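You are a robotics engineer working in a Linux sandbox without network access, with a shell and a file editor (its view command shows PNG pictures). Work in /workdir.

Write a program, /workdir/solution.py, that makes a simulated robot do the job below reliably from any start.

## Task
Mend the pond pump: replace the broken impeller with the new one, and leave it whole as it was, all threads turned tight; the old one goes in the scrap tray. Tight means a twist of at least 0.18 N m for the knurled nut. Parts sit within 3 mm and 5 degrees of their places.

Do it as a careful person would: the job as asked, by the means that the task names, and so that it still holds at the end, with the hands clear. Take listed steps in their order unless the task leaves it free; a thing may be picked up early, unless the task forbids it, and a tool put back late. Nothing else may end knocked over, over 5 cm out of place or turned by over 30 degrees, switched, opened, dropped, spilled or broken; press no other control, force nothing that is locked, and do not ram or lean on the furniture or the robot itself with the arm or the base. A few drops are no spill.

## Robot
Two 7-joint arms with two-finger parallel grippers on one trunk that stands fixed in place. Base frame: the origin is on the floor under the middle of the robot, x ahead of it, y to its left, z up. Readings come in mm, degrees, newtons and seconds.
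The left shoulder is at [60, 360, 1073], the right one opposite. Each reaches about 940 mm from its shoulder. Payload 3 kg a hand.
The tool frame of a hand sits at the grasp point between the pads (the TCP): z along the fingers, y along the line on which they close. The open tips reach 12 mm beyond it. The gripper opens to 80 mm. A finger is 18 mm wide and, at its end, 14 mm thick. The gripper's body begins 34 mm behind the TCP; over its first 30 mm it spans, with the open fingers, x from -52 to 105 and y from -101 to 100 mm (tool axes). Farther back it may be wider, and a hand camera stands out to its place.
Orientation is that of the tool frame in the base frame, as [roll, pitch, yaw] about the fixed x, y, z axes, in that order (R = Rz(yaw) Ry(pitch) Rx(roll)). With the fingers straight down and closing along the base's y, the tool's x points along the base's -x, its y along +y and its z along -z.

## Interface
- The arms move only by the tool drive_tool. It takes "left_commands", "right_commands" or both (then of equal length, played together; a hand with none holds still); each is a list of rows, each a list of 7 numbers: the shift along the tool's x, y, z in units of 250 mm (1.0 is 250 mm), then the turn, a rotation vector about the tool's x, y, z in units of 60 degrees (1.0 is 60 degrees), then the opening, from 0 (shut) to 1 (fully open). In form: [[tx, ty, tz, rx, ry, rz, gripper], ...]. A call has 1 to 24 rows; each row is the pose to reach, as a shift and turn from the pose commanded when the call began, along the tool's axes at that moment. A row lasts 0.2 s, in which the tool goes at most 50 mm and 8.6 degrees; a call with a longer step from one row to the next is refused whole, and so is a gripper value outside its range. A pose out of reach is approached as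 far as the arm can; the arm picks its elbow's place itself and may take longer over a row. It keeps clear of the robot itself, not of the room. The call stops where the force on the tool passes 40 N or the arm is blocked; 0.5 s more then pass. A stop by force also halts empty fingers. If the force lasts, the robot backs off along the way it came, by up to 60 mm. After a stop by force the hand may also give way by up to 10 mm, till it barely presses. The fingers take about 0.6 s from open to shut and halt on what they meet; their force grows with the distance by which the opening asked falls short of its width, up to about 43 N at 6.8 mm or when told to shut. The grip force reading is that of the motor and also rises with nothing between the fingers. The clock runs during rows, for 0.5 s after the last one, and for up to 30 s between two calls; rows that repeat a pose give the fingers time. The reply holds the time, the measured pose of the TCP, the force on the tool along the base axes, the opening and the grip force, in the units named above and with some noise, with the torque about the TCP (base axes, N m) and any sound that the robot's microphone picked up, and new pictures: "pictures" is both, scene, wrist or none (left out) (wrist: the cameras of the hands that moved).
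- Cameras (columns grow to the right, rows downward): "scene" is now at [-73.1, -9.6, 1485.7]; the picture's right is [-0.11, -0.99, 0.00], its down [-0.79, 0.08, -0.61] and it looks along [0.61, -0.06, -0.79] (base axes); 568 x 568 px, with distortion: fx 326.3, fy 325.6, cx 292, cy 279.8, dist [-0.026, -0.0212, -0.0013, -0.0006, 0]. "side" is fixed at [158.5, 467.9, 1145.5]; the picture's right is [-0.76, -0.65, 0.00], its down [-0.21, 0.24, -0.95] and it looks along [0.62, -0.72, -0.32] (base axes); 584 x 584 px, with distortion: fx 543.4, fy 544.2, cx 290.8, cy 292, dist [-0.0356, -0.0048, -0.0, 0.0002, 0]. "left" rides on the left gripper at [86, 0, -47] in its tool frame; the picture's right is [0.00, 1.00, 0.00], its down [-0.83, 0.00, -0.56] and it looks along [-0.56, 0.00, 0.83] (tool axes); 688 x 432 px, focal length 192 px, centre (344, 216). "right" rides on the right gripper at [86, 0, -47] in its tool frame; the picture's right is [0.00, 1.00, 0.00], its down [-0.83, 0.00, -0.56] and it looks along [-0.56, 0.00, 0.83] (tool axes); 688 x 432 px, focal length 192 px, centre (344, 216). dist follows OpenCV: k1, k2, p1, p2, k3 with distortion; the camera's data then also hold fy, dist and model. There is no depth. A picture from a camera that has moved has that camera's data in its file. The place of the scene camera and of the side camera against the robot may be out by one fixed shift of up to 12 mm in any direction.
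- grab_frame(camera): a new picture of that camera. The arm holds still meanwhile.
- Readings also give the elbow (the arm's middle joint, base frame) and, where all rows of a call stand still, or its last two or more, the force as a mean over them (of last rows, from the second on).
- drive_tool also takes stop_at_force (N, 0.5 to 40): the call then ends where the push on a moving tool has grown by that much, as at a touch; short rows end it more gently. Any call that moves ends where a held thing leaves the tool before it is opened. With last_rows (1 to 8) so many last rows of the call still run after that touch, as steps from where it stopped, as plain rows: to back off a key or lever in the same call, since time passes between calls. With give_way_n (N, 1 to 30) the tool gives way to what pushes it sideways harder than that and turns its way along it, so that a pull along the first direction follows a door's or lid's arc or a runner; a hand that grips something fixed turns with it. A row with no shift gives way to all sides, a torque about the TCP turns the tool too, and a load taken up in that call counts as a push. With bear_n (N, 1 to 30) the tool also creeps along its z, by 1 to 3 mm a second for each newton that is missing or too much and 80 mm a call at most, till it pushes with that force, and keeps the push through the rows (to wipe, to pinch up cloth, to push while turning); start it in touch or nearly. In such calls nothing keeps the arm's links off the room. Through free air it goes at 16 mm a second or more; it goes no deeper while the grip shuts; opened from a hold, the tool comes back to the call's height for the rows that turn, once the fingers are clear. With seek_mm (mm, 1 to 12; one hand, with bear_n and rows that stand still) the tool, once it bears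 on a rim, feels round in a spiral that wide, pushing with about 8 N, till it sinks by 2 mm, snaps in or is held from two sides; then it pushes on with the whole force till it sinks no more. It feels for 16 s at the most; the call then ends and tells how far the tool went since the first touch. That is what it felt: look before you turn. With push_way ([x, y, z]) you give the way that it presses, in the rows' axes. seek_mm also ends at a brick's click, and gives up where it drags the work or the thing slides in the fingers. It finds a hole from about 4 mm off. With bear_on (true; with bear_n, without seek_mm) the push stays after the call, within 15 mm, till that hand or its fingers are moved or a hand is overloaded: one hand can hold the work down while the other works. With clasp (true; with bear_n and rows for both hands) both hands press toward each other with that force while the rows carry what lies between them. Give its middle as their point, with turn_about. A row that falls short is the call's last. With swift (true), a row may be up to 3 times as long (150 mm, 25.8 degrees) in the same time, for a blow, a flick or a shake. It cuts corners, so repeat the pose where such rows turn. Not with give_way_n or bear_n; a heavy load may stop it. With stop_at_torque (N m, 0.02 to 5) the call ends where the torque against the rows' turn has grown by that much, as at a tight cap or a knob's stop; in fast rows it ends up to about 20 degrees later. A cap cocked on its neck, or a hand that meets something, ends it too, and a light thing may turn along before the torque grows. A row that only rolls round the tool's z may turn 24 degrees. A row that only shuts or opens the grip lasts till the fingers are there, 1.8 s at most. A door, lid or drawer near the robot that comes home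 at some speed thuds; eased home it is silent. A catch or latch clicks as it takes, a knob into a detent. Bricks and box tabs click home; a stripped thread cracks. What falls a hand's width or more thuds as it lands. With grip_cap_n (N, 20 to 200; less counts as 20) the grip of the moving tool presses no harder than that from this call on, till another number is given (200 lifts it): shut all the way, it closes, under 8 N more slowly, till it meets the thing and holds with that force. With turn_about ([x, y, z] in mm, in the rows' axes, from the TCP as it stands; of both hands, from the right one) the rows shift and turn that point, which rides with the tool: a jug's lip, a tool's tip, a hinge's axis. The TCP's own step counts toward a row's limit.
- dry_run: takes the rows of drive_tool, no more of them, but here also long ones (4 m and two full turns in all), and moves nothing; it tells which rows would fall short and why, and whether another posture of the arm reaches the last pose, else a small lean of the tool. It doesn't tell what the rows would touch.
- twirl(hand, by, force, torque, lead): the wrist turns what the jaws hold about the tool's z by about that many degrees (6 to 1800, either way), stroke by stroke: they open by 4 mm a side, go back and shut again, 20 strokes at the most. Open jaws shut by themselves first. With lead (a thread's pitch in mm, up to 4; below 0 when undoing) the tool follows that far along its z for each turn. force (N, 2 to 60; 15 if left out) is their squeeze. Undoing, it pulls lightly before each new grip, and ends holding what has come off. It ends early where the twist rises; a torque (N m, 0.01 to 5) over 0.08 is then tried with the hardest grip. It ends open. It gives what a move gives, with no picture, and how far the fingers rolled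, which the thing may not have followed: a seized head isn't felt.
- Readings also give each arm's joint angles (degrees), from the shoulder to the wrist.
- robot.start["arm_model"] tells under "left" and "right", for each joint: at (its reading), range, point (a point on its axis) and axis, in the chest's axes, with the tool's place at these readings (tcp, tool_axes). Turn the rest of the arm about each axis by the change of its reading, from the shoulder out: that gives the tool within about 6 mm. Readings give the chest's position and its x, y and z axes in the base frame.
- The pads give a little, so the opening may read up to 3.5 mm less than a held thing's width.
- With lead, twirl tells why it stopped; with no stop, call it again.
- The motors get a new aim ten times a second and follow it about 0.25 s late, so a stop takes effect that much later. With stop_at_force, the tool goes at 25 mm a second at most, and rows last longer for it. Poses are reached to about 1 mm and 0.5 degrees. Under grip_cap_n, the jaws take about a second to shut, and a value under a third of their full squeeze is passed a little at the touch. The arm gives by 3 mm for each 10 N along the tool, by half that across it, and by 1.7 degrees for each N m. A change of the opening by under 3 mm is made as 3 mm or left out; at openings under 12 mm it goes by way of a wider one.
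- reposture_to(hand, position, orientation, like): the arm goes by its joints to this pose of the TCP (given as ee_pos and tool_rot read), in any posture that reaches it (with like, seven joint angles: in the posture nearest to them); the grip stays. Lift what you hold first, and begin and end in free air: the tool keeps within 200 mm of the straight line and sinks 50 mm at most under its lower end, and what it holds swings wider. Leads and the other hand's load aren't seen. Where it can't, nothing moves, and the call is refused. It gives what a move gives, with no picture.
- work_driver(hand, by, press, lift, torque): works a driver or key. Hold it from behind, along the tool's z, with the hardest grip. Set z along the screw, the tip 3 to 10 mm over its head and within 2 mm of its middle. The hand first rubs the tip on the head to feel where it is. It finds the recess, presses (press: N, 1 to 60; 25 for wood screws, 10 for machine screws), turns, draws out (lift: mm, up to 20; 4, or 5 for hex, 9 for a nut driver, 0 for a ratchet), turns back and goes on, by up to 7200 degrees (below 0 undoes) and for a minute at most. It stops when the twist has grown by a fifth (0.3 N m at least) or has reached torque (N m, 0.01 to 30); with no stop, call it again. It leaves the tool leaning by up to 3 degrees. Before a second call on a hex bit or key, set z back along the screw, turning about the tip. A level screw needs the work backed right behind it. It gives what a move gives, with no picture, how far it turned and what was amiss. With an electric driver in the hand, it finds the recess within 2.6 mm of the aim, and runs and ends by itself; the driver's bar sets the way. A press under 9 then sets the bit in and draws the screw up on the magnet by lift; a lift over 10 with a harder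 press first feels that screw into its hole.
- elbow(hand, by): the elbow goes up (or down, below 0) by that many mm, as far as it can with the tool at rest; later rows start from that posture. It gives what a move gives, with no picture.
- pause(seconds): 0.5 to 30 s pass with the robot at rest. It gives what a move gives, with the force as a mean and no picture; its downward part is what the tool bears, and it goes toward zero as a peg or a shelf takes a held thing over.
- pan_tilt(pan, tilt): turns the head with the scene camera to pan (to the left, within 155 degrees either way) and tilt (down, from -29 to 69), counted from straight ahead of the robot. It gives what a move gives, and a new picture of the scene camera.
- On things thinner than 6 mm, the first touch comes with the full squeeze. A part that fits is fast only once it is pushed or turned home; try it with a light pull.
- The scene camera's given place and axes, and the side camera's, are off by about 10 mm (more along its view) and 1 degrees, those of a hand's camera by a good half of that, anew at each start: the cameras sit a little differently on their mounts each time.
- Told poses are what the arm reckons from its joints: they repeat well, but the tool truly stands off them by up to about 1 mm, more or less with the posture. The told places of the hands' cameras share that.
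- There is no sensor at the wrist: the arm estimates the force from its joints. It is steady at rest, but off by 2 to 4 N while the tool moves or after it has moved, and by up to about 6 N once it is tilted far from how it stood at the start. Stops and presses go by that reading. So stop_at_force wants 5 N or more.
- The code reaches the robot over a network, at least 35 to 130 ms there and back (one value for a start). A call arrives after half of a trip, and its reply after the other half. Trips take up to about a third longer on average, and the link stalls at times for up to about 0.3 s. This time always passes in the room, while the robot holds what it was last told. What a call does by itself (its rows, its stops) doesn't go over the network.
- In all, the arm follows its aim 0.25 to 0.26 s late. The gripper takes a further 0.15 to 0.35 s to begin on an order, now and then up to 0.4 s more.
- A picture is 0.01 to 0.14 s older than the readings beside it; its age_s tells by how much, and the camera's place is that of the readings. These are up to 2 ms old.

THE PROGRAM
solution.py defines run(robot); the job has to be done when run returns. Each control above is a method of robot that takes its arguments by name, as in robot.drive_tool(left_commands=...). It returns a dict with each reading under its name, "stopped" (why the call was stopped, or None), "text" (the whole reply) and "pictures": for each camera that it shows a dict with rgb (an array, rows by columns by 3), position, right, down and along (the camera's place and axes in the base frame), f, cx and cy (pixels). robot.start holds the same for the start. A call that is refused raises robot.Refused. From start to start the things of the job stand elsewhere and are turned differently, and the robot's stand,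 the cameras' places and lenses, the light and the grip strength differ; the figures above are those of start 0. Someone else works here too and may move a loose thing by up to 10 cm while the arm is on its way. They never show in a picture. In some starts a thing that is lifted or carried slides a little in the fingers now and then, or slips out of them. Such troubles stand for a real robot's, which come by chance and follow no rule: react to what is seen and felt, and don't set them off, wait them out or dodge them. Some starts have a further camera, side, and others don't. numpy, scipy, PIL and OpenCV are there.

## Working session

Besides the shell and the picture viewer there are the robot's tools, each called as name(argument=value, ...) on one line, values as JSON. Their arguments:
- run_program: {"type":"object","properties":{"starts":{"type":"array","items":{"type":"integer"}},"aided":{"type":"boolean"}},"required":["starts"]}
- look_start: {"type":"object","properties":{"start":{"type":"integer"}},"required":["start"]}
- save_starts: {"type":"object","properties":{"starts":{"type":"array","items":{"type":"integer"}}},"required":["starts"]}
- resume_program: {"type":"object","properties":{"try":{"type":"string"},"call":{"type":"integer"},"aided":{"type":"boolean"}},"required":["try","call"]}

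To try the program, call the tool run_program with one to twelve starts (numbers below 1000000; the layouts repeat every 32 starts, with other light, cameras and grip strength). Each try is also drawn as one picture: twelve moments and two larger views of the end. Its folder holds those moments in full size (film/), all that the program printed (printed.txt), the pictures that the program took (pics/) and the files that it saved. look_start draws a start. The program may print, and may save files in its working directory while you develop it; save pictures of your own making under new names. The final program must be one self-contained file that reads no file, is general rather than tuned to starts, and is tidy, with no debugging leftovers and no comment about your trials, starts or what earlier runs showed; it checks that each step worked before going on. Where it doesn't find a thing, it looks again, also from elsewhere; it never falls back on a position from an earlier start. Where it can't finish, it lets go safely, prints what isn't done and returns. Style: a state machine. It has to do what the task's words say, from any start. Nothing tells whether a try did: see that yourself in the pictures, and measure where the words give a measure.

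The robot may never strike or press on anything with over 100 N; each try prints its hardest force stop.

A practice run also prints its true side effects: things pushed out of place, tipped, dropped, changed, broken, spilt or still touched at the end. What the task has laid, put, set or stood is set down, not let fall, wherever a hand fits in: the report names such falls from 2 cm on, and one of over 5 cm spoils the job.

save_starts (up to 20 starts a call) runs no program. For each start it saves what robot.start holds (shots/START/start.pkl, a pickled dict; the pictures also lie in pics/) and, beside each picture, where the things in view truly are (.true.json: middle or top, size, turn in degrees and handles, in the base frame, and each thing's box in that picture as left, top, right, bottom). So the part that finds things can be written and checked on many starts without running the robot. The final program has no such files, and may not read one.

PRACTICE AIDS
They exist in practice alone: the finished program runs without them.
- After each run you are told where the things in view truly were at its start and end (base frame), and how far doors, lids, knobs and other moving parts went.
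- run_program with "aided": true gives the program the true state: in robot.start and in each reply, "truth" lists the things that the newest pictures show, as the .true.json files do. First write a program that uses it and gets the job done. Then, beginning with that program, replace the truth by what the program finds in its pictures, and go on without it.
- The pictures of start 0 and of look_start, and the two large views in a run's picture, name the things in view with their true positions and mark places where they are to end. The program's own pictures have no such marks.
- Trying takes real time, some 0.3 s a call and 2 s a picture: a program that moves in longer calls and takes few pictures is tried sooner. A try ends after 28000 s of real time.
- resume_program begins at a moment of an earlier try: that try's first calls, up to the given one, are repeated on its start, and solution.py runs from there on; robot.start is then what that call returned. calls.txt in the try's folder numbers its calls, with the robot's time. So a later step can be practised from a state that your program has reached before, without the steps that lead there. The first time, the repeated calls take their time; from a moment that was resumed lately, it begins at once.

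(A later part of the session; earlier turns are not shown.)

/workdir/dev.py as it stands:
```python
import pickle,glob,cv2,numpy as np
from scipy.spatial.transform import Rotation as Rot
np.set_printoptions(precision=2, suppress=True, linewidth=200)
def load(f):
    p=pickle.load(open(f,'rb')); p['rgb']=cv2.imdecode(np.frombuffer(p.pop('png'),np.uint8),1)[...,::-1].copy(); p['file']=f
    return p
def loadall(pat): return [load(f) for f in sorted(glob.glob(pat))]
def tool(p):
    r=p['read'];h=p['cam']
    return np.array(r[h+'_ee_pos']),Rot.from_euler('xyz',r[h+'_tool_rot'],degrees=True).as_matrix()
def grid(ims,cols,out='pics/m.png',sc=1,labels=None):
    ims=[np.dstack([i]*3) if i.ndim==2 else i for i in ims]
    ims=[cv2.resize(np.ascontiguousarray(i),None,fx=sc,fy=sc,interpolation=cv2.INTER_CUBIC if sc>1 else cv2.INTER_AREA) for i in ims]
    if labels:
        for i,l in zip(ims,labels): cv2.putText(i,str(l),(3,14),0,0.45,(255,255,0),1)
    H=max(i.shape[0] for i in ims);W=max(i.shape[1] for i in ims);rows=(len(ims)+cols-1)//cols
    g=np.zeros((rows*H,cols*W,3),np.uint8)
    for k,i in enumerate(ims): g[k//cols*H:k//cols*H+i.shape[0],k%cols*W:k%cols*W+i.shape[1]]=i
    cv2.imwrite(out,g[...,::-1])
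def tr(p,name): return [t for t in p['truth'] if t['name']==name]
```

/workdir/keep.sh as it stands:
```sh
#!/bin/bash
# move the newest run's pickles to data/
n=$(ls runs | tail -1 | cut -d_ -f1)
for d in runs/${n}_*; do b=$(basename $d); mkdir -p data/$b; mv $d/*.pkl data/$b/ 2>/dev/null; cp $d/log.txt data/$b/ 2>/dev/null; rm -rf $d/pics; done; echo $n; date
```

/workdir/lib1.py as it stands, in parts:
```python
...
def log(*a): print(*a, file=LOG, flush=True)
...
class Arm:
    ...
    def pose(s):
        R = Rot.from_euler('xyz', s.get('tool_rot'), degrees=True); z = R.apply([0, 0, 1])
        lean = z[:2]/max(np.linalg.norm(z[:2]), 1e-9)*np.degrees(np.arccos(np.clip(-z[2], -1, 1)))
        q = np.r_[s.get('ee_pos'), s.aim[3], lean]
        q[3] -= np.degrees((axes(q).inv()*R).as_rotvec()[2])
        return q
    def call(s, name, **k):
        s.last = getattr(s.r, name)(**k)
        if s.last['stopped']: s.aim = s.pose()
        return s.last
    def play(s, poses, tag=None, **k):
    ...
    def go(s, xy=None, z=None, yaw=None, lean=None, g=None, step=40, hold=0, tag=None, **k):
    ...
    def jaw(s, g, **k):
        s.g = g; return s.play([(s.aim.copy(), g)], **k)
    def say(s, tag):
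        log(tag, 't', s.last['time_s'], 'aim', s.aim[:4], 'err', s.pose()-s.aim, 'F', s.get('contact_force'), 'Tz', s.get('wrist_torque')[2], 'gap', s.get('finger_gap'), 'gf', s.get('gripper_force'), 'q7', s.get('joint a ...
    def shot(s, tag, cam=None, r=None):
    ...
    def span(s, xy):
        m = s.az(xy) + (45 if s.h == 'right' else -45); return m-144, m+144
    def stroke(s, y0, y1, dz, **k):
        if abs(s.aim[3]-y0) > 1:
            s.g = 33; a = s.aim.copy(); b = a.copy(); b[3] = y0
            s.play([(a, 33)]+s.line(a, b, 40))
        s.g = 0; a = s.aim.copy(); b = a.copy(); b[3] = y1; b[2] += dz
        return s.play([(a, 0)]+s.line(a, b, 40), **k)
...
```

View /workdir/pics/m.png

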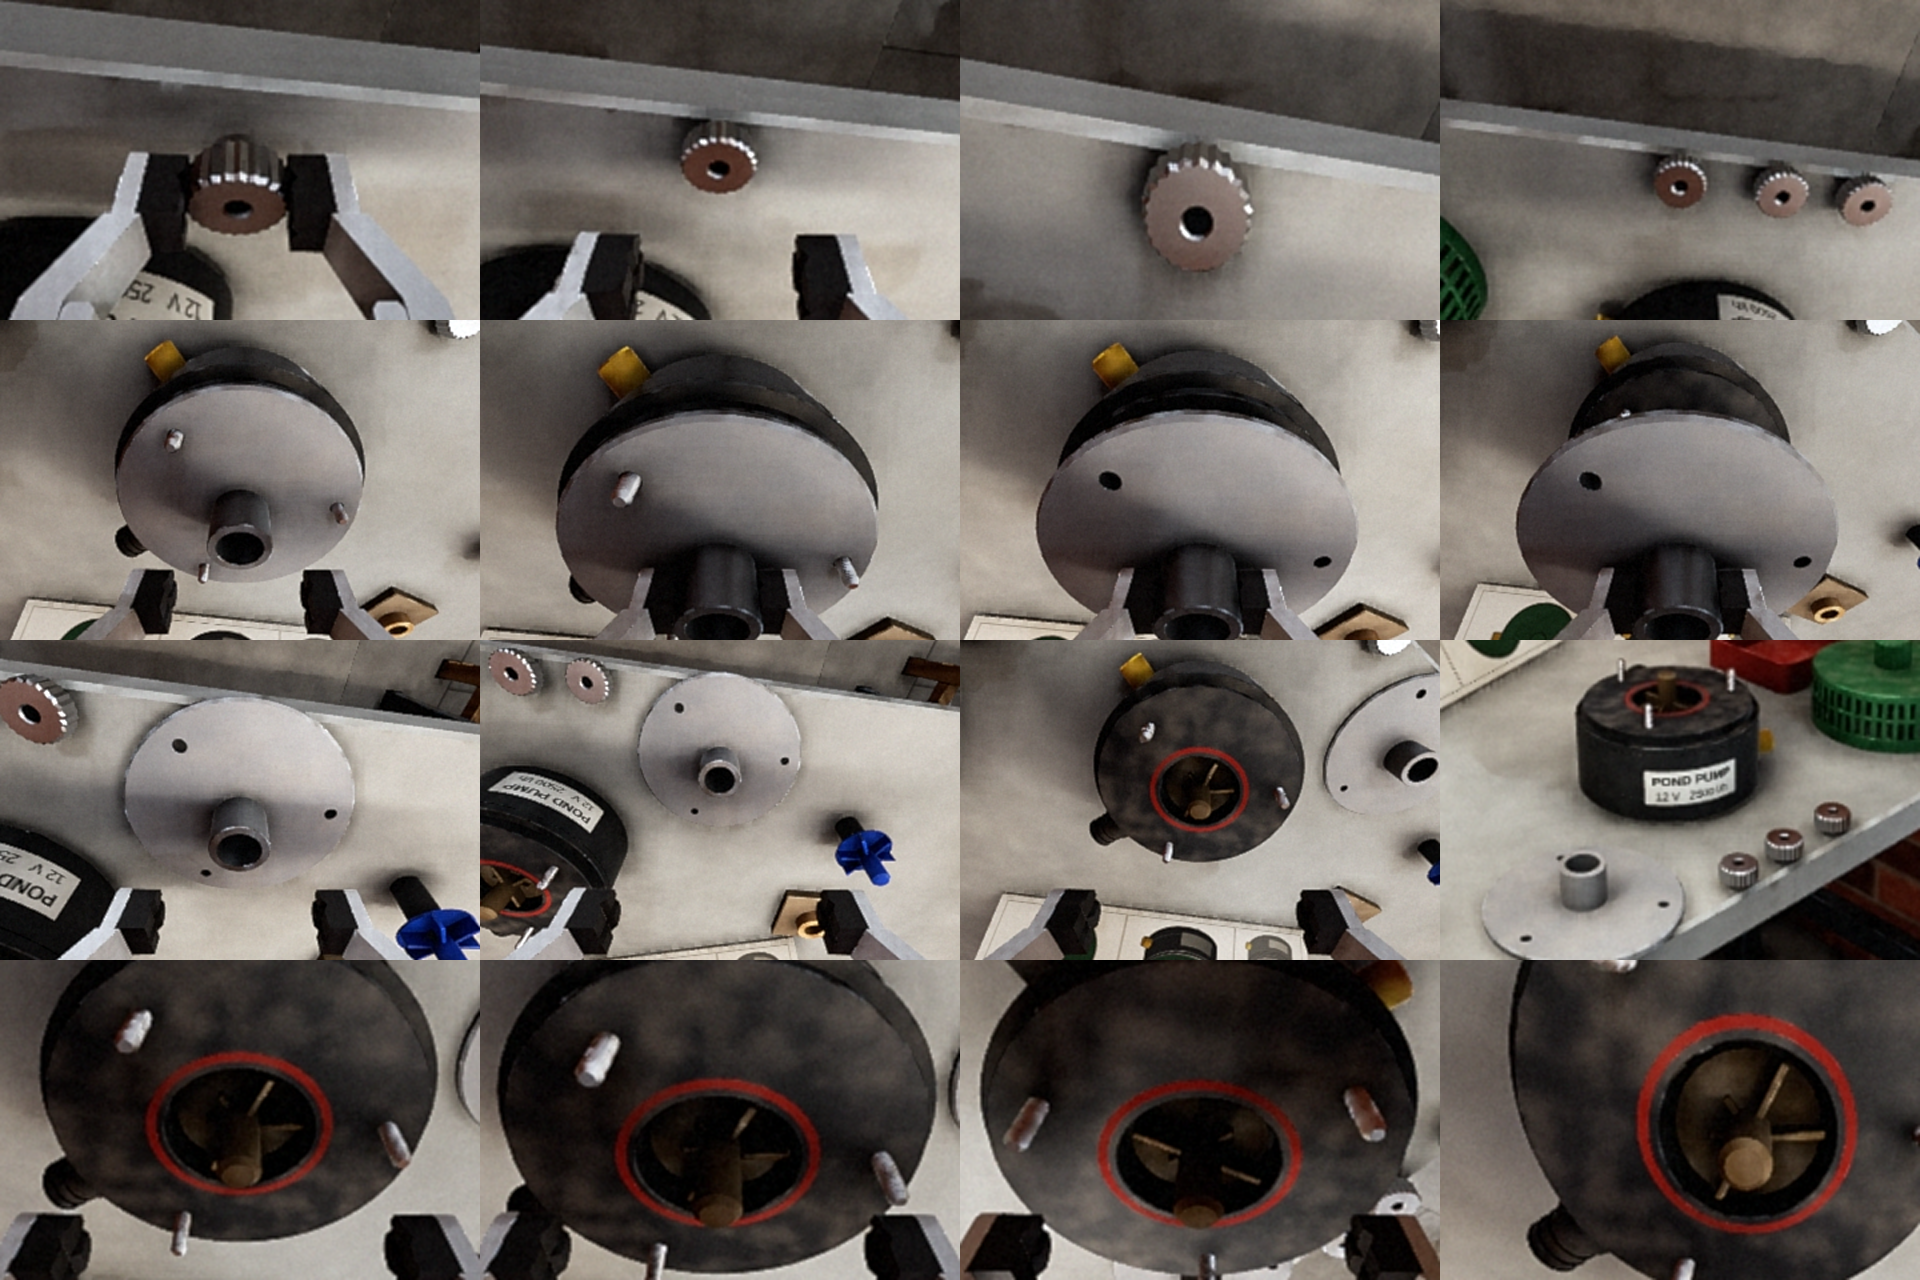

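```bash
cd /workdir; cat > e6.py <<'E'

def run(robot):
    a = Arm(robot, 'right'); a.say('start')
    c=np.array([676,-83.4])
    a.go(c,860,24,g=36,hold=1); a.go(z=826,step=8,hold=1); a.say('at old'); a.jaw(0); a.say('grip'); a.shot('gripold')
    for z in (828,830,833,838,846): a.go(z=z,step=3,hold=1); a.say('lift')
    a.go(z=905,step=15,tag='heldold'); a.go((746,-339),905,0); a.go(z=820,tag='heldold'); a.go(z=803,step=2,stop_at_force=7); a.say('set'); a.jaw(36); a.go(z=900,g=36,tag='intray')
    n=np.array([670,197])
    a.go((620,150),900,42,g=60,tag='new'); u=np.array([np.cos(.74),np.sin(.74)])
    a.go((600,-150),1000,24)
    l=Arm(robot,'left'); l.go(n,870,-15,g=40,tag='new'); l.go(z=835,tag='new'); l.go(z=804,step=8,hold=1); l.jaw(0); l.say('grip new'); l.go(z=905,tag='heldnew')
    l.go(c,905,-36,tag='heldnew'); l.shot('heldnew','side')
    for off in (4,2.5,1.2,0):
        l.go(z=868); l.go(c+[off,0],hold=1); l.say(f'over {off}'); l.go(z=823,step=3,stop_at_force=7); l.say('in'); l.shot('in')
    l.jaw(36); l.go(z=870,tag='newin'); l.go((500,400),1050,0)
    a.go((604,76),900,0,g=50); a.go(z=790,hold=1); a.go(z=764,step=6,hold=1); a.jaw(0); a.say('grip cover'); a.go(z=880,tag='heldcover'); a.go(c,880,24)
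    for off,dy in (((3,0),0),((2,0),0),((1,0),0),((-1,0),0),((-2,0),0),((0,0),3),((0,0),1.5),((0,0),-1.5),((0,0),0)):
        a.go(z=857,step=8); a.go(c+off,yaw=24+dy,hold=1); a.say(f'over {off} {dy}'); a.go(z=831,step=2,stop_at_force=7); a.say('on'); a.shot('coveron')
    a.jaw(50); a.go(z=880,tag='cover')
    a.go((535,-100),880,0,g=40); a.go(z=780,hold=1); a.go(z=757,step=6,hold=1); a.jaw(0,grip_cap_n=25); a.say('grip nut'); a.go(z=870,tag='heldnut')
    s=np.array([648,-126.2]); a.go(s,870,24)
    for off in ((3,0),(2,0),(1,0),(-1,0),(-2,0),(0,2),(0,0)):
        a.go(z=852,step=8); a.go(s+off,hold=1); a.say(f'over {off}'); a.go(z=835,step=2,stop_at_force=7); a.say('on'); a.shot('nuton')
E
cat lib1.py e6.py > solution.py; tail -1 runs/008_start0/calls.txt
```

```text
231 355.1 s drive_tool
```

resume_program(try="008_start0", call=231, aided=true)

```text
start 0: the program ran to its end; ended at 484 s after 121 calls; force stops 0; side effects: pond nut is still touched; picture: runs/009_start0/film.png
truly, at the start (base frame, mm): pump housing middle [685.0, -97.0, 783.0], turned -123.0 degrees; new impeller middle [670.0, 197.0, 774.0], turned -33.0 degrees; pump cover middle [676.0, -84.0, 826.0], turned -123.0 degrees; knurled nut middle [648.0, -126.0, 824.0], turned -123.0 degrees; knurled nut middle [653.0, -38.0, 824.0], turned -123.0 degrees; strainer cage middle [676.0, -83.0, 840.0], turned -123.0 degrees; scrap tray top [746.0, -339.0, 744.0], turned -97.0 degrees; parts board middle [810.0, 187.0, 753.0], turned -97.0 degrees
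truly, at the end (base frame, mm): pump housing middle [684.0, -97.0, 783.0], turned -123.0 degrees; new impeller middle [759.0, -23.0, 761.0], turned 171.0 degrees; pump cover middle [677.0, -78.0, 838.0], turned -119.0 degrees; knurled nut middle [544.0, -6.0, 748.0], turned 146.0 degrees; knurled nut middle [540.0, -50.0, 748.0], turned 157.0 degrees; knurled nut middle [647.0, -126.0, 843.0], turned 179.0 degrees; strainer cage middle [602.0, -290.0, 777.0], turned -123.0 degrees; broken impeller middle [745.0, -338.0, 778.0], turned -147.0 degrees; scrap tray top [746.0, -339.0, 744.0], turned -97.0 degrees; scrap tray middle [746.0, -339.0, 755.0], turned -97.0 degrees; parts board middle [810.0, 187.0, 753.0], turned -97.0 degrees; leaflet middle [1005.0, -8.0, 873.0], turned -78.0 degrees
```

```bash
cd /workdir; ./keep.sh; sed 's/stopped in row.*/STOP/; s/ gf .* q7 [-0-9.]*//' data/009*/log.txt | cut -c1-170 
```

```text
009
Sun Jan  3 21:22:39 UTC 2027
start t 355.1 aim [720.  -59.4 870.5  24.3] err [0. 0. 0. 0. 0. 0.] F [-1.1 -0.1  0.8] Tz 0.05 gap 79.9
at old t 358.5 aim [676.  -83.4 826.   24. ] err [ 0.1  0.   0.2 -0.1  0.  -0. ] F [-1.3  0.6  1.2] Tz -0.12 gap 36.0
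grip t 359.7 aim [676.  -83.4 826.   24. ] err [ 0.1  0.   0.2 -0.1  0.  -0.1] F [-1.2  0.4  1.1] Tz -0.12 gap 13.2
   pic 1 gripold pump housing [684, -97, 783] y-123 t0; new impeller [670, 197, 774] y-33 t0; pump cover [604, 76, 756] y-147 t0; knurled nut [544, -6, 748] y146 t0; knur
lift t 360.8 aim [676.  -83.4 828.   24. ] err [ 0.1 -0.3 -0.1 -0.2  0.  -0. ] F [-0.8  0.6 -0.1] Tz -0.11 gap 13.2
lift t 361.7 aim [676.  -83.4 830.   24. ] err [ 0.  -0.1 -0.5 -0.2  0.  -0. ] F [-0.5  0.5 -0.7] Tz -0.1 gap 13.2
lift t 362.7 aim [676.  -83.4 833.   24. ] err [ 0.   0.   0.2 -0.2  0.  -0. ] F [-0.4 -0.2 -0.9] Tz -0.05 gap 13.2
lift t 363.9 aim [676.  -83.4 838.   24. ] err [-0.5 -0.1  0.1 -0.2  0.  -0. ] F [-0.1 -0.1 -0.2] Tz 0.04 gap 13.2
lift t 365.2 aim [676.  -83.4 846.   24. ] err [-0.4  0.1 -0.6 -0.1  0.  -0. ] F [-0.3  0.  -1.2] Tz 0.11 gap 13.2
   pic 2 heldold broken impeller [676, -83, 875] y-123 t0
   pic 3 heldold broken impeller [745, -339, 790] y-147 t1
set t 373.1 aim [ 745.6 -339.4  808.3   -0.3] err [0. 0. 0. 0. 0. 0.] F [0.1 0.4 1.5] Tz 0.0 gap 13.2 STOP
   pic 4 intray broken impeller [745, -338, 778] y-147 t0
   pic 5 new 
   pic 6 new 
   pic 7 new 
grip new t 389.2 aim [670. 197. 804. -15.] err [ 0.3  0.   0.2 -0.1  0.1  0.1] F [ 1.6 -0.1  0.4] Tz 0.06 gap 12.9
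   pic 8 heldnew new impeller [669, 197, 876] y-33 t1
   pic 9 heldnew new impeller [674, -37, 875] y-50 t0
   pic 10 heldnew new impeller [675, -37, 876] y-50 t1
over 4 t 397.1 aim [680.  -83.4 868.  -36. ] err [-1.4 46.2  4.1  3.5  0.  -0.1] F [-2.3  0.7  7.6] Tz -0.03 gap 13.2
in t 398.1 aim [679.7 -36.4 872.4 -32.5] err [0. 0. 0. 0. 0. 0.] F [0.8 0.3 0. ] Tz -0.01 gap 13.2 STOP
   pic 11 in new impeller [679, -36, 844] y-48 t0
over 2.5 t 399.8 aim [678.5 -83.4 868.  -32.5] err [ 1.1 47.   4.4 -0.   0.1 -0.1] F [-0.9  1.4  6.8] Tz -0.01 gap 13.2 left hand out of reach, approached as far as the a
in t 400.9 aim [679.5 -36.3 872.3 -32.5] err [0. 0. 0. 0. 0. 0.] F [ 0.7  0.3 -0.7] Tz -0.02 gap 13.2 STOP
   pic 12 in 
over 1.2 t 402.5 aim [677.2 -83.4 868.  -32.5] err [ 2.4 47.   4.3  0.   0.   0. ] F [-0.9  1.5  6.7] Tz -0.02 gap 13.2 left hand out of reach, approached as far as the a
in t 403.6 aim [679.4 -36.7 872.3 -32.5] err [0. 0. 0. 0. 0. 0.] F [ 0.9 -0.1 -0.3] Tz -0.09 gap 13.2 STOP
   pic 13 in 
over 0 t 405.2 aim [676.  -83.4 868.  -32.5] err [ 3.5 46.8  4.3  0.   0.1  0. ] F [-1.   1.2  7.1] Tz -0.09 gap 13.2 left hand out of reach, approached as far as the arm
in t 406.7 aim [679.7 -36.7 872.2 -32.5] err [ 0.  0.  0. -0.  0.  0.] F [ 0.4 -0.4 -0.8] Tz -0.1 gap 13.2 STOP
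   pic 14 in 
   pic 15 newin 
grip cover t 420.2 aim [604.  76. 764.   0.] err [-1.7 -0.3  0.3  0.2  0.2  0. ] F [-0.1  0.4  1.5] Tz 0.08 gap 28.7
   pic 16 heldcover pump cover [604, 76, 872] y-146 t0
over (3, 0) 0 t 425.5 aim [679.  -83.4 857.   24. ] err [-1.8  0.1  0.9  0.1  0.2 -0.1] F [-1.4  0.2 -0.8] Tz 0.05 gap 28.4
on t 426.6 aim [677.4 -83.3 857.6  24. ] err [0. 0. 0. 0. 0. 0.] F [-1.3  1.3  0.3] Tz 0.11 gap 28.4 STOP
   pic 17 coveron new impeller [759, -23, 761] y171 t71; pump cover [681, -82, 851] y-120 t9
over (2, 0) 0 t 428.4 aim [678.  -83.4 857.   24. ] err [ 0.1 -0.1  0.9  0.   0.   0. ] F [-1.4  0.9  0.1] Tz 0.14 gap 28.4
on t 429.6 aim [678.  -83.3 857.1  24.3] err [ 0.  0.  0. -0.  0.  0.] F [-0.7  0.7 -0.4] Tz 0.11 gap 28.4 STOP
   pic 18 coveron pump cover [681, -81, 851] y-119 t9
over (1, 0) 0 t 431.4 aim [677.  -83.4 857.   24. ] err [0.3 0.5 0.4 0.3 0.6 0.5] F [-0.8  0.3 -1.1] Tz 0.02 gap 28.4
on t 432.7 aim [677.3 -82.9 857.   24.2] err [0. 0. 0. 0. 0. 0.] F [-0.4 -0.2 -0.8] Tz 0.04 gap 28.4 STOP
   pic 19 coveron pump cover [680, -81, 851] y-119 t9
over (-1, 0) 0 t 434.6 aim [675.  -83.4 857.   24. ] err [ 0.1  0.1 -0.2 -0.1 -0.1  0.2] F [-1.4  0.   0.4] Tz 0.02 gap 28.4
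on t 435.9 aim [675.1 -83.2 856.3  23.8] err [ 0.  0.  0. -0.  0.  0.] F [-1.3  0.1  1.7] Tz 0.15 gap 28.4 STOP
   pic 20 coveron pump cover [678, -81, 850] y-120 t8
over (-2, 0) 0 t 437.7 aim [674.  -83.4 857.   24. ] err [ 0.3 -0.3  0.6 -0.2  0.   0.4] F [-0.1  0.6 -0.7] Tz -0.02 gap 28.4
on t 439.0 aim [674.1 -83.5 856.3  23.8] err [0. 0. 0. 0. 0. 0.] F [-1.6  1.   0.8] Tz -0.12 gap 28.4 STOP
   pic 21 coveron pump cover [677, -82, 850] y-120 t8
over (0, 0) 3 t 440.8 aim [676.  -83.4 857.   27. ] err [ 0.4 -0.3 -0.1  0.1 -0.1  0.4] F [ 0.4 -0.2  0. ] Tz 0.05 gap 28.4
on t 442.1 aim [676.3 -83.4 856.6  27. ] err [0. 0. 0. 0. 0. 0.] F [ 0.  -0.3 -1.3] Tz 0.15 gap 28.4 STOP
   pic 22 coveron pump cover [679, -82, 850] y-117 t8
over (0, 0) 1.5 t 443.9 aim [676.  -83.4 857.   25.5] err [ 0.2 -0.2  0.2  0.5 -0.  -0.1] F [ 0.9 -0.1 -1.6] Tz 0.13 gap 28.4
on t 445.2 aim [676.1 -83.7 855.9  26. ] err [ 0.  0.  0. -0.  0.  0.] F [ 0.6 -0.6 -0.3] Tz -0.01 gap 28.4 STOP
   pic 23 coveron pump cover [679, -82, 850] y-118 t8
over (0, 0) -1.5 t 447.0 aim [676.  -83.4 857.   22.5] err [ 0.  -0.6 -0.3 -0.3  0.1  0. ] F [ 0.2 -0.4 -0.8] Tz -0.01 gap 28.4
on t 448.4 aim [676.3 -83.3 855.3  22.2] err [0. 0. 0. 0. 0. 0.] F [-0.3 -0.8 -0.5] Tz -0.13 gap 28.4 STOP
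   pic 24 coveron pump cover [679, -82, 849] y-122 t7
over (0, 0) 0 t 450.2 aim [676.  -83.4 857.   24. ] err [-0.7  0.   0.2  0.1  0.3  0.5] F [ 0.9 -1.1 -1.2] Tz -0.09 gap 28.4
on t 451.3 aim [675.2 -83.4 855.6  24.1] err [ 0.  0.  0. -0.  0.  0.] F [ 0.3 -0.5  0.5] Tz -0.05 gap 28.4 STOP
   pic 25 coveron pump cover [678, -82, 849] y-120 t8
   pic 26 cover pump cover [677, -78, 838] y-119 t11
grip nut t 459.7 aim [ 535. -100.  757.    0.] err [ 0.7  0.  -0.2  0.  -0.1  0.3] F [-0.2 -1.5  0.1] Tz 0.02 gap 25.1
   pic 27 heldnut knurled nut [534, -100, 862] y155 t0
over (3, 0) t 464.7 aim [ 651.  -126.2  852.    24. ] err [ 0.1 -0.3  0.  -0.2 -0.   0.1] F [-2.1  0.2  1.2] Tz 0.19 gap 25.1
on t 466.0 aim [ 651.1 -126.4  852.    23.8] err [0. 0. 0. 0. 0. 0.] F [-2.1  0.6  0.6] Tz 0.24 gap 25.1 STOP
   pic 28 nuton knurled nut [650, -126, 844] y179 t0
over (2, 0) t 467.8 aim [ 650.  -126.2  852.    23.8] err [ 0.5 -0.1 -0.2  0.   0.   0. ] F [-0.9  0.3 -0.3] Tz 0.22 gap 25.1
on t 469.0 aim [ 650.5 -126.3  851.8   23.8] err [ 0.  0.  0. -0.  0.  0.] F [-1.4  0.5  0.6] Tz 0.23 gap 25.1 STOP
   pic 29 nuton knurled nut [649, -126, 844] y179 t0
over (1, 0) t 470.8 aim [ 649.  -126.2  852.    23.8] err [-0.3 -0.2 -0.3 -0.   0.   0. ] F [-1.1  0.3 -0.1] Tz 0.24 gap 25.1
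on t 472.1 aim [ 648.8 -126.3  851.7   23.8] err [0. 0. 0. 0. 0. 0.] F [-0.9  0.5  0.4] Tz 0.24 gap 25.1 STOP
   pic 30 nuton knurled nut [648, -126, 843] y179 t0
over (-1, 0) t 473.9 aim [ 647.  -126.2  852.    23.8] err [ 0.2  0.1 -0.5  0.   0.   0. ] F [-0.2  0.2 -0.1] Tz 0.2 gap 25.1
on t 475.2 aim [ 647.2 -126.   851.5   23.8] err [0. 0. 0. 0. 0. 0.] F [-0.5  0.4  0.4] Tz 0.21 gap 25.1 STOP
   pic 31 nuton knurled nut [646, -126, 843] y179 t0
over (-2, 0) t 477.0 aim [ 646.  -126.2  852.    23.8] err [-0.1  0.2 -0.6  0.   0.   0. ] F [-0.2 -0.5  0.6] Tz 0.3 gap 25.1
on t 478.3 aim [ 645.5 -125.7  851.3   23.8] err [0. 0. 0. 0. 0. 0.] F [-0.2 -0.1  1.3] Tz 0.17 gap 25.1 STOP
   pic 32 nuton knurled nut [645, -126, 843] y179 t0
over (0, 2) t 480.1 aim [ 648.  -124.2  852.    23.8] err [-0.1 -0.6  0.1  0.   0.   0. ] F [-1.3  0.6  0.5] Tz 0.18 gap 25.1
on t 481.1 aim [ 648.  -124.9  851.6   23.8] err [0. 0. 0. 0. 0. 0.] F [-1.   1.   1.7] Tz 0.2 gap 25.1 STOP
   pic 33 nuton knurled nut [647, -125, 843] y179 t0
over (0, 0) t 482.9 aim [ 648.  -126.2  852.    23.8] err [-0.3  0.4 -0.5  0.   0.   0. ] F [-1.   1.5  2.4] Tz 0.19 gap 25.1
on t 484.2 aim [ 647.7 -125.9  851.5   23.8] err [0. 0. 0. 0. 0. 0.] F [-0.6  0.7  2.4] Tz 0.18 gap 25.1 STOP
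   pic 34 nuton knurled nut [647, -126, 843] y179 t0
```

```bash
cd /workdir; python3 -c "
from dev import *
p=load(glob.glob('data/009*/v009*')[0]); print([l for l in p['read']['text'].split('\n') if 'joint' in l or 'reach' in l or 'clear' in l])
print(load(glob.glob('data/009*/v008*')[0])['read']['time_s'])
"; grep -E " 39[0-3]\.| 38[89]\." runs/009_start0/calls.txt
python3 - <<'E'
s=open('/workdir/e6.py').read()
i=s.index("    a.go(c,860,24"); j=s.index("    l.go(c,905,-36")
s=s[:i]+"    a.go((450,-450),1050,0); l=Arm(robot,'left')\n"+s[j:]
open('/workdir/e7.py','w').write(s)
E
cat lib1.py e7.py > solution.py
```

```text
['left_joint angles: [-10.8, 74.2, 76.8, 75.2, -71.3, 81.7, 28.7]', 'left hand out of reach, approached as far as the arm can: row 7 (row 7: the arm would meet the other arm; short by 12.0 mm and 1.0 degrees)', 'right_joint angles: [-26.8, 14.4, 50.3, 117.3, -13.6, 53.7, 6.3]', "left joints allow a turn about the tool's z of: [230.0, -20.0]"]
390.8
252 389.2 s drive_tool
253 390.8 s drive_tool
```

resume_program(try="009_start0", call=253, aided=true)

```text
start 0: the program ran to its end; ended at 510 s after 100 calls; force stops 0; side effects: pond nut is still touched; picture: runs/010_start0/film.png
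truly, at the start (base frame, mm): pump housing middle [685.0, -97.0, 783.0], turned -123.0 degrees; new impeller middle [670.0, 197.0, 774.0], turned -33.0 degrees; pump cover middle [676.0, -84.0, 826.0], turned -123.0 degrees; knurled nut middle [648.0, -126.0, 824.0], turned -123.0 degrees; knurled nut middle [653.0, -38.0, 824.0], turned -123.0 degrees; strainer cage middle [676.0, -83.0, 840.0], turned -123.0 degrees; scrap tray top [746.0, -339.0, 744.0], turned -97.0 degrees; parts board middle [810.0, 187.0, 753.0], turned -97.0 degrees
truly, at the end (base frame, mm): pump housing middle [681.0, -98.0, 783.0], turned -124.0 degrees; new impeller middle [673.0, -84.0, 796.0], turned -53.0 degrees; pump cover middle [673.0, -84.0, 826.0], turned -124.0 degrees; knurled nut middle [544.0, -6.0, 748.0], turned 146.0 degrees; knurled nut middle [540.0, -50.0, 748.0], turned 157.0 degrees; knurled nut middle [647.0, -126.0, 835.0], turned -172.0 degrees; strainer cage middle [602.0, -290.0, 777.0], turned -123.0 degrees; broken impeller middle [745.0, -338.0, 778.0], turned -147.0 degrees; scrap tray top [746.0, -339.0, 744.0], turned -97.0 degrees; scrap tray middle [746.0, -339.0, 755.0], turned -97.0 degrees; parts board middle [810.0, 187.0, 753.0], turned -97.0 degrees; leaflet middle [1005.0, -8.0, 873.0], turned -78.0 degrees
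```

```bash
cd /workdir; ./keep.sh; sed 's/stopped in row.*/STOP/; s/ gf .* q7 [-0-9.]*//; s/ Tz [-0-9.]*//; s/ t [0-9.]* / /; s/err \[[-0. ]*\]//' data/010*/log.txt | cut -c1-130 
```

```text
010
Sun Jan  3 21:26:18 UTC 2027
start aim [ 598.7 -149.5  999.7   24.4]  F [-0.8 -0.6  0. ] gap 60.1
   pic 1 heldnew pump housing [684, -97, 783] y-123 t0; new impeller [676, -83, 875] y-53 t1; pump cover [604, 76, 756] y-147 t0; 
   pic 2 heldnew 
over 4 aim [680.  -83.4 868.  -36. ] err [ 0.7  0.8  0.   0.2 -0.   0.1] F [-0.8 -0.3 -0.5] gap 12.9
in aim [681.5 -83.5 860.  -35.8]  F [ 0.6  0.  -0.3] gap 12.9 STOP
   pic 3 in new impeller [681, -83, 830] y-53 t0
over 2.5 aim [678.5 -83.4 868.  -35.8] err [-0.5  0.5 -0.4  0.   0.   0. ] F [ 0.4  0.  -0.9] gap 12.9
in aim [678.  -83.7 858.4 -35.8]  F [ 0.3 -0.7 -0.8] gap 12.9 STOP
   pic 4 in new impeller [677, -83, 829] y-53 t1
over 1.2 aim [677.2 -83.4 868.  -35.8] err [-0.2  0.4 -0.4  0.   0.1  0.1] F [-0.6  1.  -1.6] gap 12.9
in aim [676.9 -83.4 826.2 -35.8]  F [ 0.6 -0.5  0.1] gap 12.9 STOP
   pic 5 in new impeller [676, -83, 796] y-52 t1
over 0 aim [676.  -83.4 868.  -35.8] err [ 1.1  0.3 -0.4 -0.  -0.   0.1] F [ 1.4  0.3 -0.4] gap 12.9
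in aim [676.7 -83.4 825.9 -35.8]  F [0.2 0.5 0.5] gap 12.9 STOP
   pic 6 in 
   pic 7 newin new impeller [676, -82, 796] y-52 t0
grip cover aim [604.  76. 764.   0.] err [-0.1  0.   0.5 -0.2 -0.2 -0.2] F [ 0.8 -0.6  2.5] gap 28.7
   pic 8 heldcover pump cover [605, 76, 872] y-146 t0
over (3, 0) 0 aim [679.  -83.4 857.   24. ] err [-0.6 -0.7 -0.2 -0.2 -0.3 -0. ] F [-0.8 -1.4  0.1] gap 28.7
on aim [678.9 -84.1 851.4  23.8]  F [ 0.7 -1.8  0.6] gap 28.7 STOP
   pic 9 coveron pump cover [680, -83, 843] y-122 t0
over (2, 0) 0 aim [678.  -83.4 857.   24. ] err [-0.1 -0.7 -0.2 -0.2 -0.   0.1] F [ 0.6 -0.9 -1.5] gap 28.7
on aim [678.2 -83.8 851.5  23.8]  F [0.  0.2 0.9] gap 28.7 STOP
   pic 10 coveron pump cover [679, -83, 843] y-122 t0
over (1, 0) 0 aim [677.  -83.4 857.   24. ] err [-0.5  0.9 -0.3  0.3 -0.1  0.1] F [ 0.4 -0.9 -0.7] gap 28.7
on aim [676.3 -83.  851.1  24.2]  F [-0.8  0.2  1.7] gap 28.7 STOP
   pic 11 coveron pump cover [677, -82, 843] y-121 t0
over (-1, 0) 0 aim [675.  -83.4 857.   24. ] err [ 0.3  0.4  0.  -0.2  0.  -0. ] F [ 1.2  0.4 -1.2] gap 28.7
on aim [675.3 -83.6 849.7  23.7]  F [-0.2 -1.7  0.6] gap 28.7 STOP
   pic 12 coveron pump cover [676, -83, 841] y-122 t0
over (-2, 0) 0 aim [674.  -83.4 857.   24. ] err [ 0.   0.2  0.1  0.3 -0.   0.1] F [ 1.  -0.1 -2.2] gap 28.7
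on aim [674.7 -83.9 850.1  24.2]  F [-0.7  0.5  1.4] gap 28.7 STOP
   pic 13 coveron pump cover [675, -83, 842] y-121 t0
over (0, 0) 3 aim [676.  -83.4 857.   27. ] err [-0.6  0.4 -0.3 -0.2 -0.1 -0. ] F [-1.5  0.4 -1.6] gap 28.7
on aim [675.9 -82.5 851.6  26.8]  F [ 0.  -0.1  0.7] gap 28.7 STOP
   pic 14 coveron pump cover [676, -82, 843] y-118 t0
over (0, 0) 1.5 aim [676.  -83.4 857.   25.5] err [-0.9  0.3 -0.1  0.3  0.  -0. ] F [-0.8  0.4 -2.6] gap 28.7
on aim [675.6 -82.6 851.6  25.9]  F [0.3 0.9 0.7] gap 28.7 STOP
   pic 15 coveron pump cover [676, -82, 843] y-119 t0
over (0, 0) -1.5 aim [676.  -83.4 857.   22.5] err [ 0.2 -0.9 -0.3  0.1 -0.2  0. ] F [ 0.2  0.9 -1.3] gap 28.7
on aim [675.6 -83.8 834.5  22.4]  F [-1.5  0.2  1.9] gap 28.7 STOP
   pic 16 coveron pump cover [676, -83, 826] y-123 t0
over (0, 0) 0 aim [676.  -83.4 857.   24. ] err [ 0.2 -0.7 -0.5 -0.1 -0.1  0.1] F [ 0.7  0.  -1.1] gap 28.7
on aim [676.5 -83.9 850.6  23.8]  F [ 0.6 -0.9  0.4] gap 28.7 STOP
   pic 17 coveron pump cover [677, -83, 842] y-121 t1
   pic 18 cover pump cover [675, -83, 826] y-123 t0
grip nut aim [ 535. -100.  757.    0.] err [-0.1  0.3 -0.1  0.3  0.1  0.5] F [-0.1  0.2  1.9] gap 25.1
   pic 19 heldnut knurled nut [533, -100, 861] y155 t0
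over (3, 0) aim [ 651.  -126.2  852.    24. ] err [-1.   0.3  0.3  0.2  0.2  0.4] F [ 0.1 -1.   2.4] gap 25.1
on aim [ 649.6 -125.2  839.    24.1]  F [ 1.2 -1.1  3.7] gap 24.8 STOP
   pic 20 nuton knurled nut [648, -126, 830] y-173 t0
over (2, 0) aim [ 650.  -126.2  852.    24.1] err [ 0.9 -0.5 -0.2  0.1 -0.   0. ] F [-1.1 -0.2  0.3] gap 24.8
on aim [ 650.8 -126.8  844.6   24.2]  F [-1.  -0.5  3.2] gap 24.8 STOP
   pic 21 nuton new impeller [675, -83, 796] y-52 t0; knurled nut [649, -127, 835] y-173 t0
over (1, 0) aim [ 649.  -126.2  852.    24.2] err [ 0.  -0.8  0.2 -0.   0.   0. ] F [ 0.7 -0.1 -0.6] gap 24.8
on aim [ 648.7 -126.   839.7   24.1]  F [-0.3 -0.2  2. ] gap 24.8 STOP
   pic 22 nuton knurled nut [647, -126, 830] y-172 t0
over (-1, 0) aim [ 647.  -126.2  852.    24.1] err [ 0.8 -1.1  0.   0.1 -0.   0. ] F [ 0.1 -0.8 -0.2] gap 24.8
on aim [ 648.  -126.7  840.1   24.1]  F [ 0.3 -0.4  0.8] gap 24.8 STOP
   pic 23 nuton pump housing [683, -98, 783] y-123 t0; pump cover [674, -84, 826] y-123 t0; knurled nut [647, -127, 830] y-172 t0
over (-2, 0) aim [ 646.  -126.2  852.    24.1] err [-0.1 -0.3 -0.1  0.1 -0.1 -0. ] F [ 1.  -0.7  0.1] gap 24.8
on aim [ 645.7 -126.9  840.4   24.1]  F [1.  0.4 1. ] gap 24.8 STOP
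   pic 24 nuton pump housing [682, -98, 783] y-124 t0; new impeller [673, -84, 796] y-53 t0; pump cover [673, -84, 826] y-124 t0; 
over (0, 2) aim [ 648.  -124.2  852.    24.1] err [-0.8  0.8 -0.4  0.1 -0.1  0.1] F [-0.7 -1.1 -1.2] gap 24.8
on aim [ 648.2 -123.   845.4   24.2]  F [-1.5 -0.7 -0.6] gap 24.8 STOP
   pic 25 nuton pump housing [681, -98, 783] y-124 t0; knurled nut [647, -123, 835] y-172 t2
over (0, 0) aim [ 648.  -126.2  852.    24.2] err [-0.5 -0.4  0.7 -0.   0.   0. ] F [-0.9  1.4 -0.8] gap 24.8
on aim [ 647.6 -126.4  844.7   24.2]  F [-1.5  0.3  1.7] gap 24.8 STOP
   pic 26 nuton knurled nut [647, -126, 835] y-172 t2
```

```bash
cd /workdir; cat > e8.py <<'E'

def run(robot):
    a = Arm(robot, 'right'); a.say('start')
    a.play([(a.aim.copy(),0)]*3, bear_n=6, seek_mm=4); a.say('seek'); log(a.last['text'][-400:]); a.aim=a.pose(); a.shot('seek')
    a.play([(a.aim.copy(),0)]*3); a.say('still')
    lo,hi=a.span(a.aim)
    a.stroke(a.aim[3], lo, -0.3, stop_at_torque=0.3); a.say('screw'); a.shot('screw')
    for i in range(9):
        a.stroke(hi, lo, -0.8, stop_at_torque=0.3); a.say('screw'); a.shot('screw')
        if a.last['stopped']: break
    a.call('pause',seconds=1); a.say('rest')
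    a.jaw(33); a.call('pause',seconds=1); a.say('free'); a.go(yaw=60); a.call('pause',seconds=1); a.say('free'); a.jaw(0,grip_cap_n=200);  a.call('pause',seconds=1); a.say('held')
    for i in range(12):
        a.go(yaw=a.aim[3]-3,hold=3); a.say('step'); a.shot('step')
    for i in range(10):
        a.go(yaw=a.aim[3]+(1 if i<4 else 10),hold=3); a.say('back'); a.shot('step')
    a.call('twirl',hand='right',by=200,force=25,torque=0.3,lead=1.0); a.say('twirl'); log(a.last['text'][-300:]); a.shot('twirl')
E
cat lib1.py e8.py > solution.py; tail -1 runs/010_start0/calls.txt
```

```text
353 510.4 s grab_frame
```

resume_program(try="010_start0", call=352, aided=true)

```text
start 0: the program ran to its end; ended at 634 s after 79 calls; force stops 0; side effects: none; picture: runs/011_start0/film.png
truly, at the start (base frame, mm): pump housing middle [685.0, -97.0, 783.0], turned -123.0 degrees; new impeller middle [670.0, 197.0, 774.0], turned -33.0 degrees; pump cover middle [676.0, -84.0, 826.0], turned -123.0 degrees; knurled nut middle [648.0, -126.0, 824.0], turned -123.0 degrees; knurled nut middle [653.0, -38.0, 824.0], turned -123.0 degrees; strainer cage middle [676.0, -83.0, 840.0], turned -123.0 degrees; scrap tray top [746.0, -339.0, 744.0], turned -97.0 degrees; parts board middle [810.0, 187.0, 753.0], turned -97.0 degrees
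truly, at the end (base frame, mm): pump housing middle [681.0, -99.0, 783.0], turned -123.0 degrees; new impeller middle [673.0, -85.0, 796.0], turned -53.0 degrees; pump cover middle [673.0, -85.0, 826.0], turned -124.0 degrees; knurled nut middle [544.0, -6.0, 748.0], turned 146.0 degrees; knurled nut middle [540.0, -50.0, 748.0], turned 157.0 degrees; knurled nut middle [645.0, -128.0, 824.0], turned 165.0 degrees; strainer cage middle [602.0, -290.0, 777.0], turned -123.0 degrees; broken impeller middle [745.0, -338.0, 778.0], turned -147.0 degrees; scrap tray top [746.0, -339.0, 744.0], turned -97.0 degrees; scrap tray middle [746.0, -339.0, 755.0], turned -97.0 degrees; parts board middle [810.0, 187.0, 753.0], turned -97.0 degrees; leaflet middle [1005.0, -8.0, 873.0], turned -78.0 degrees
```

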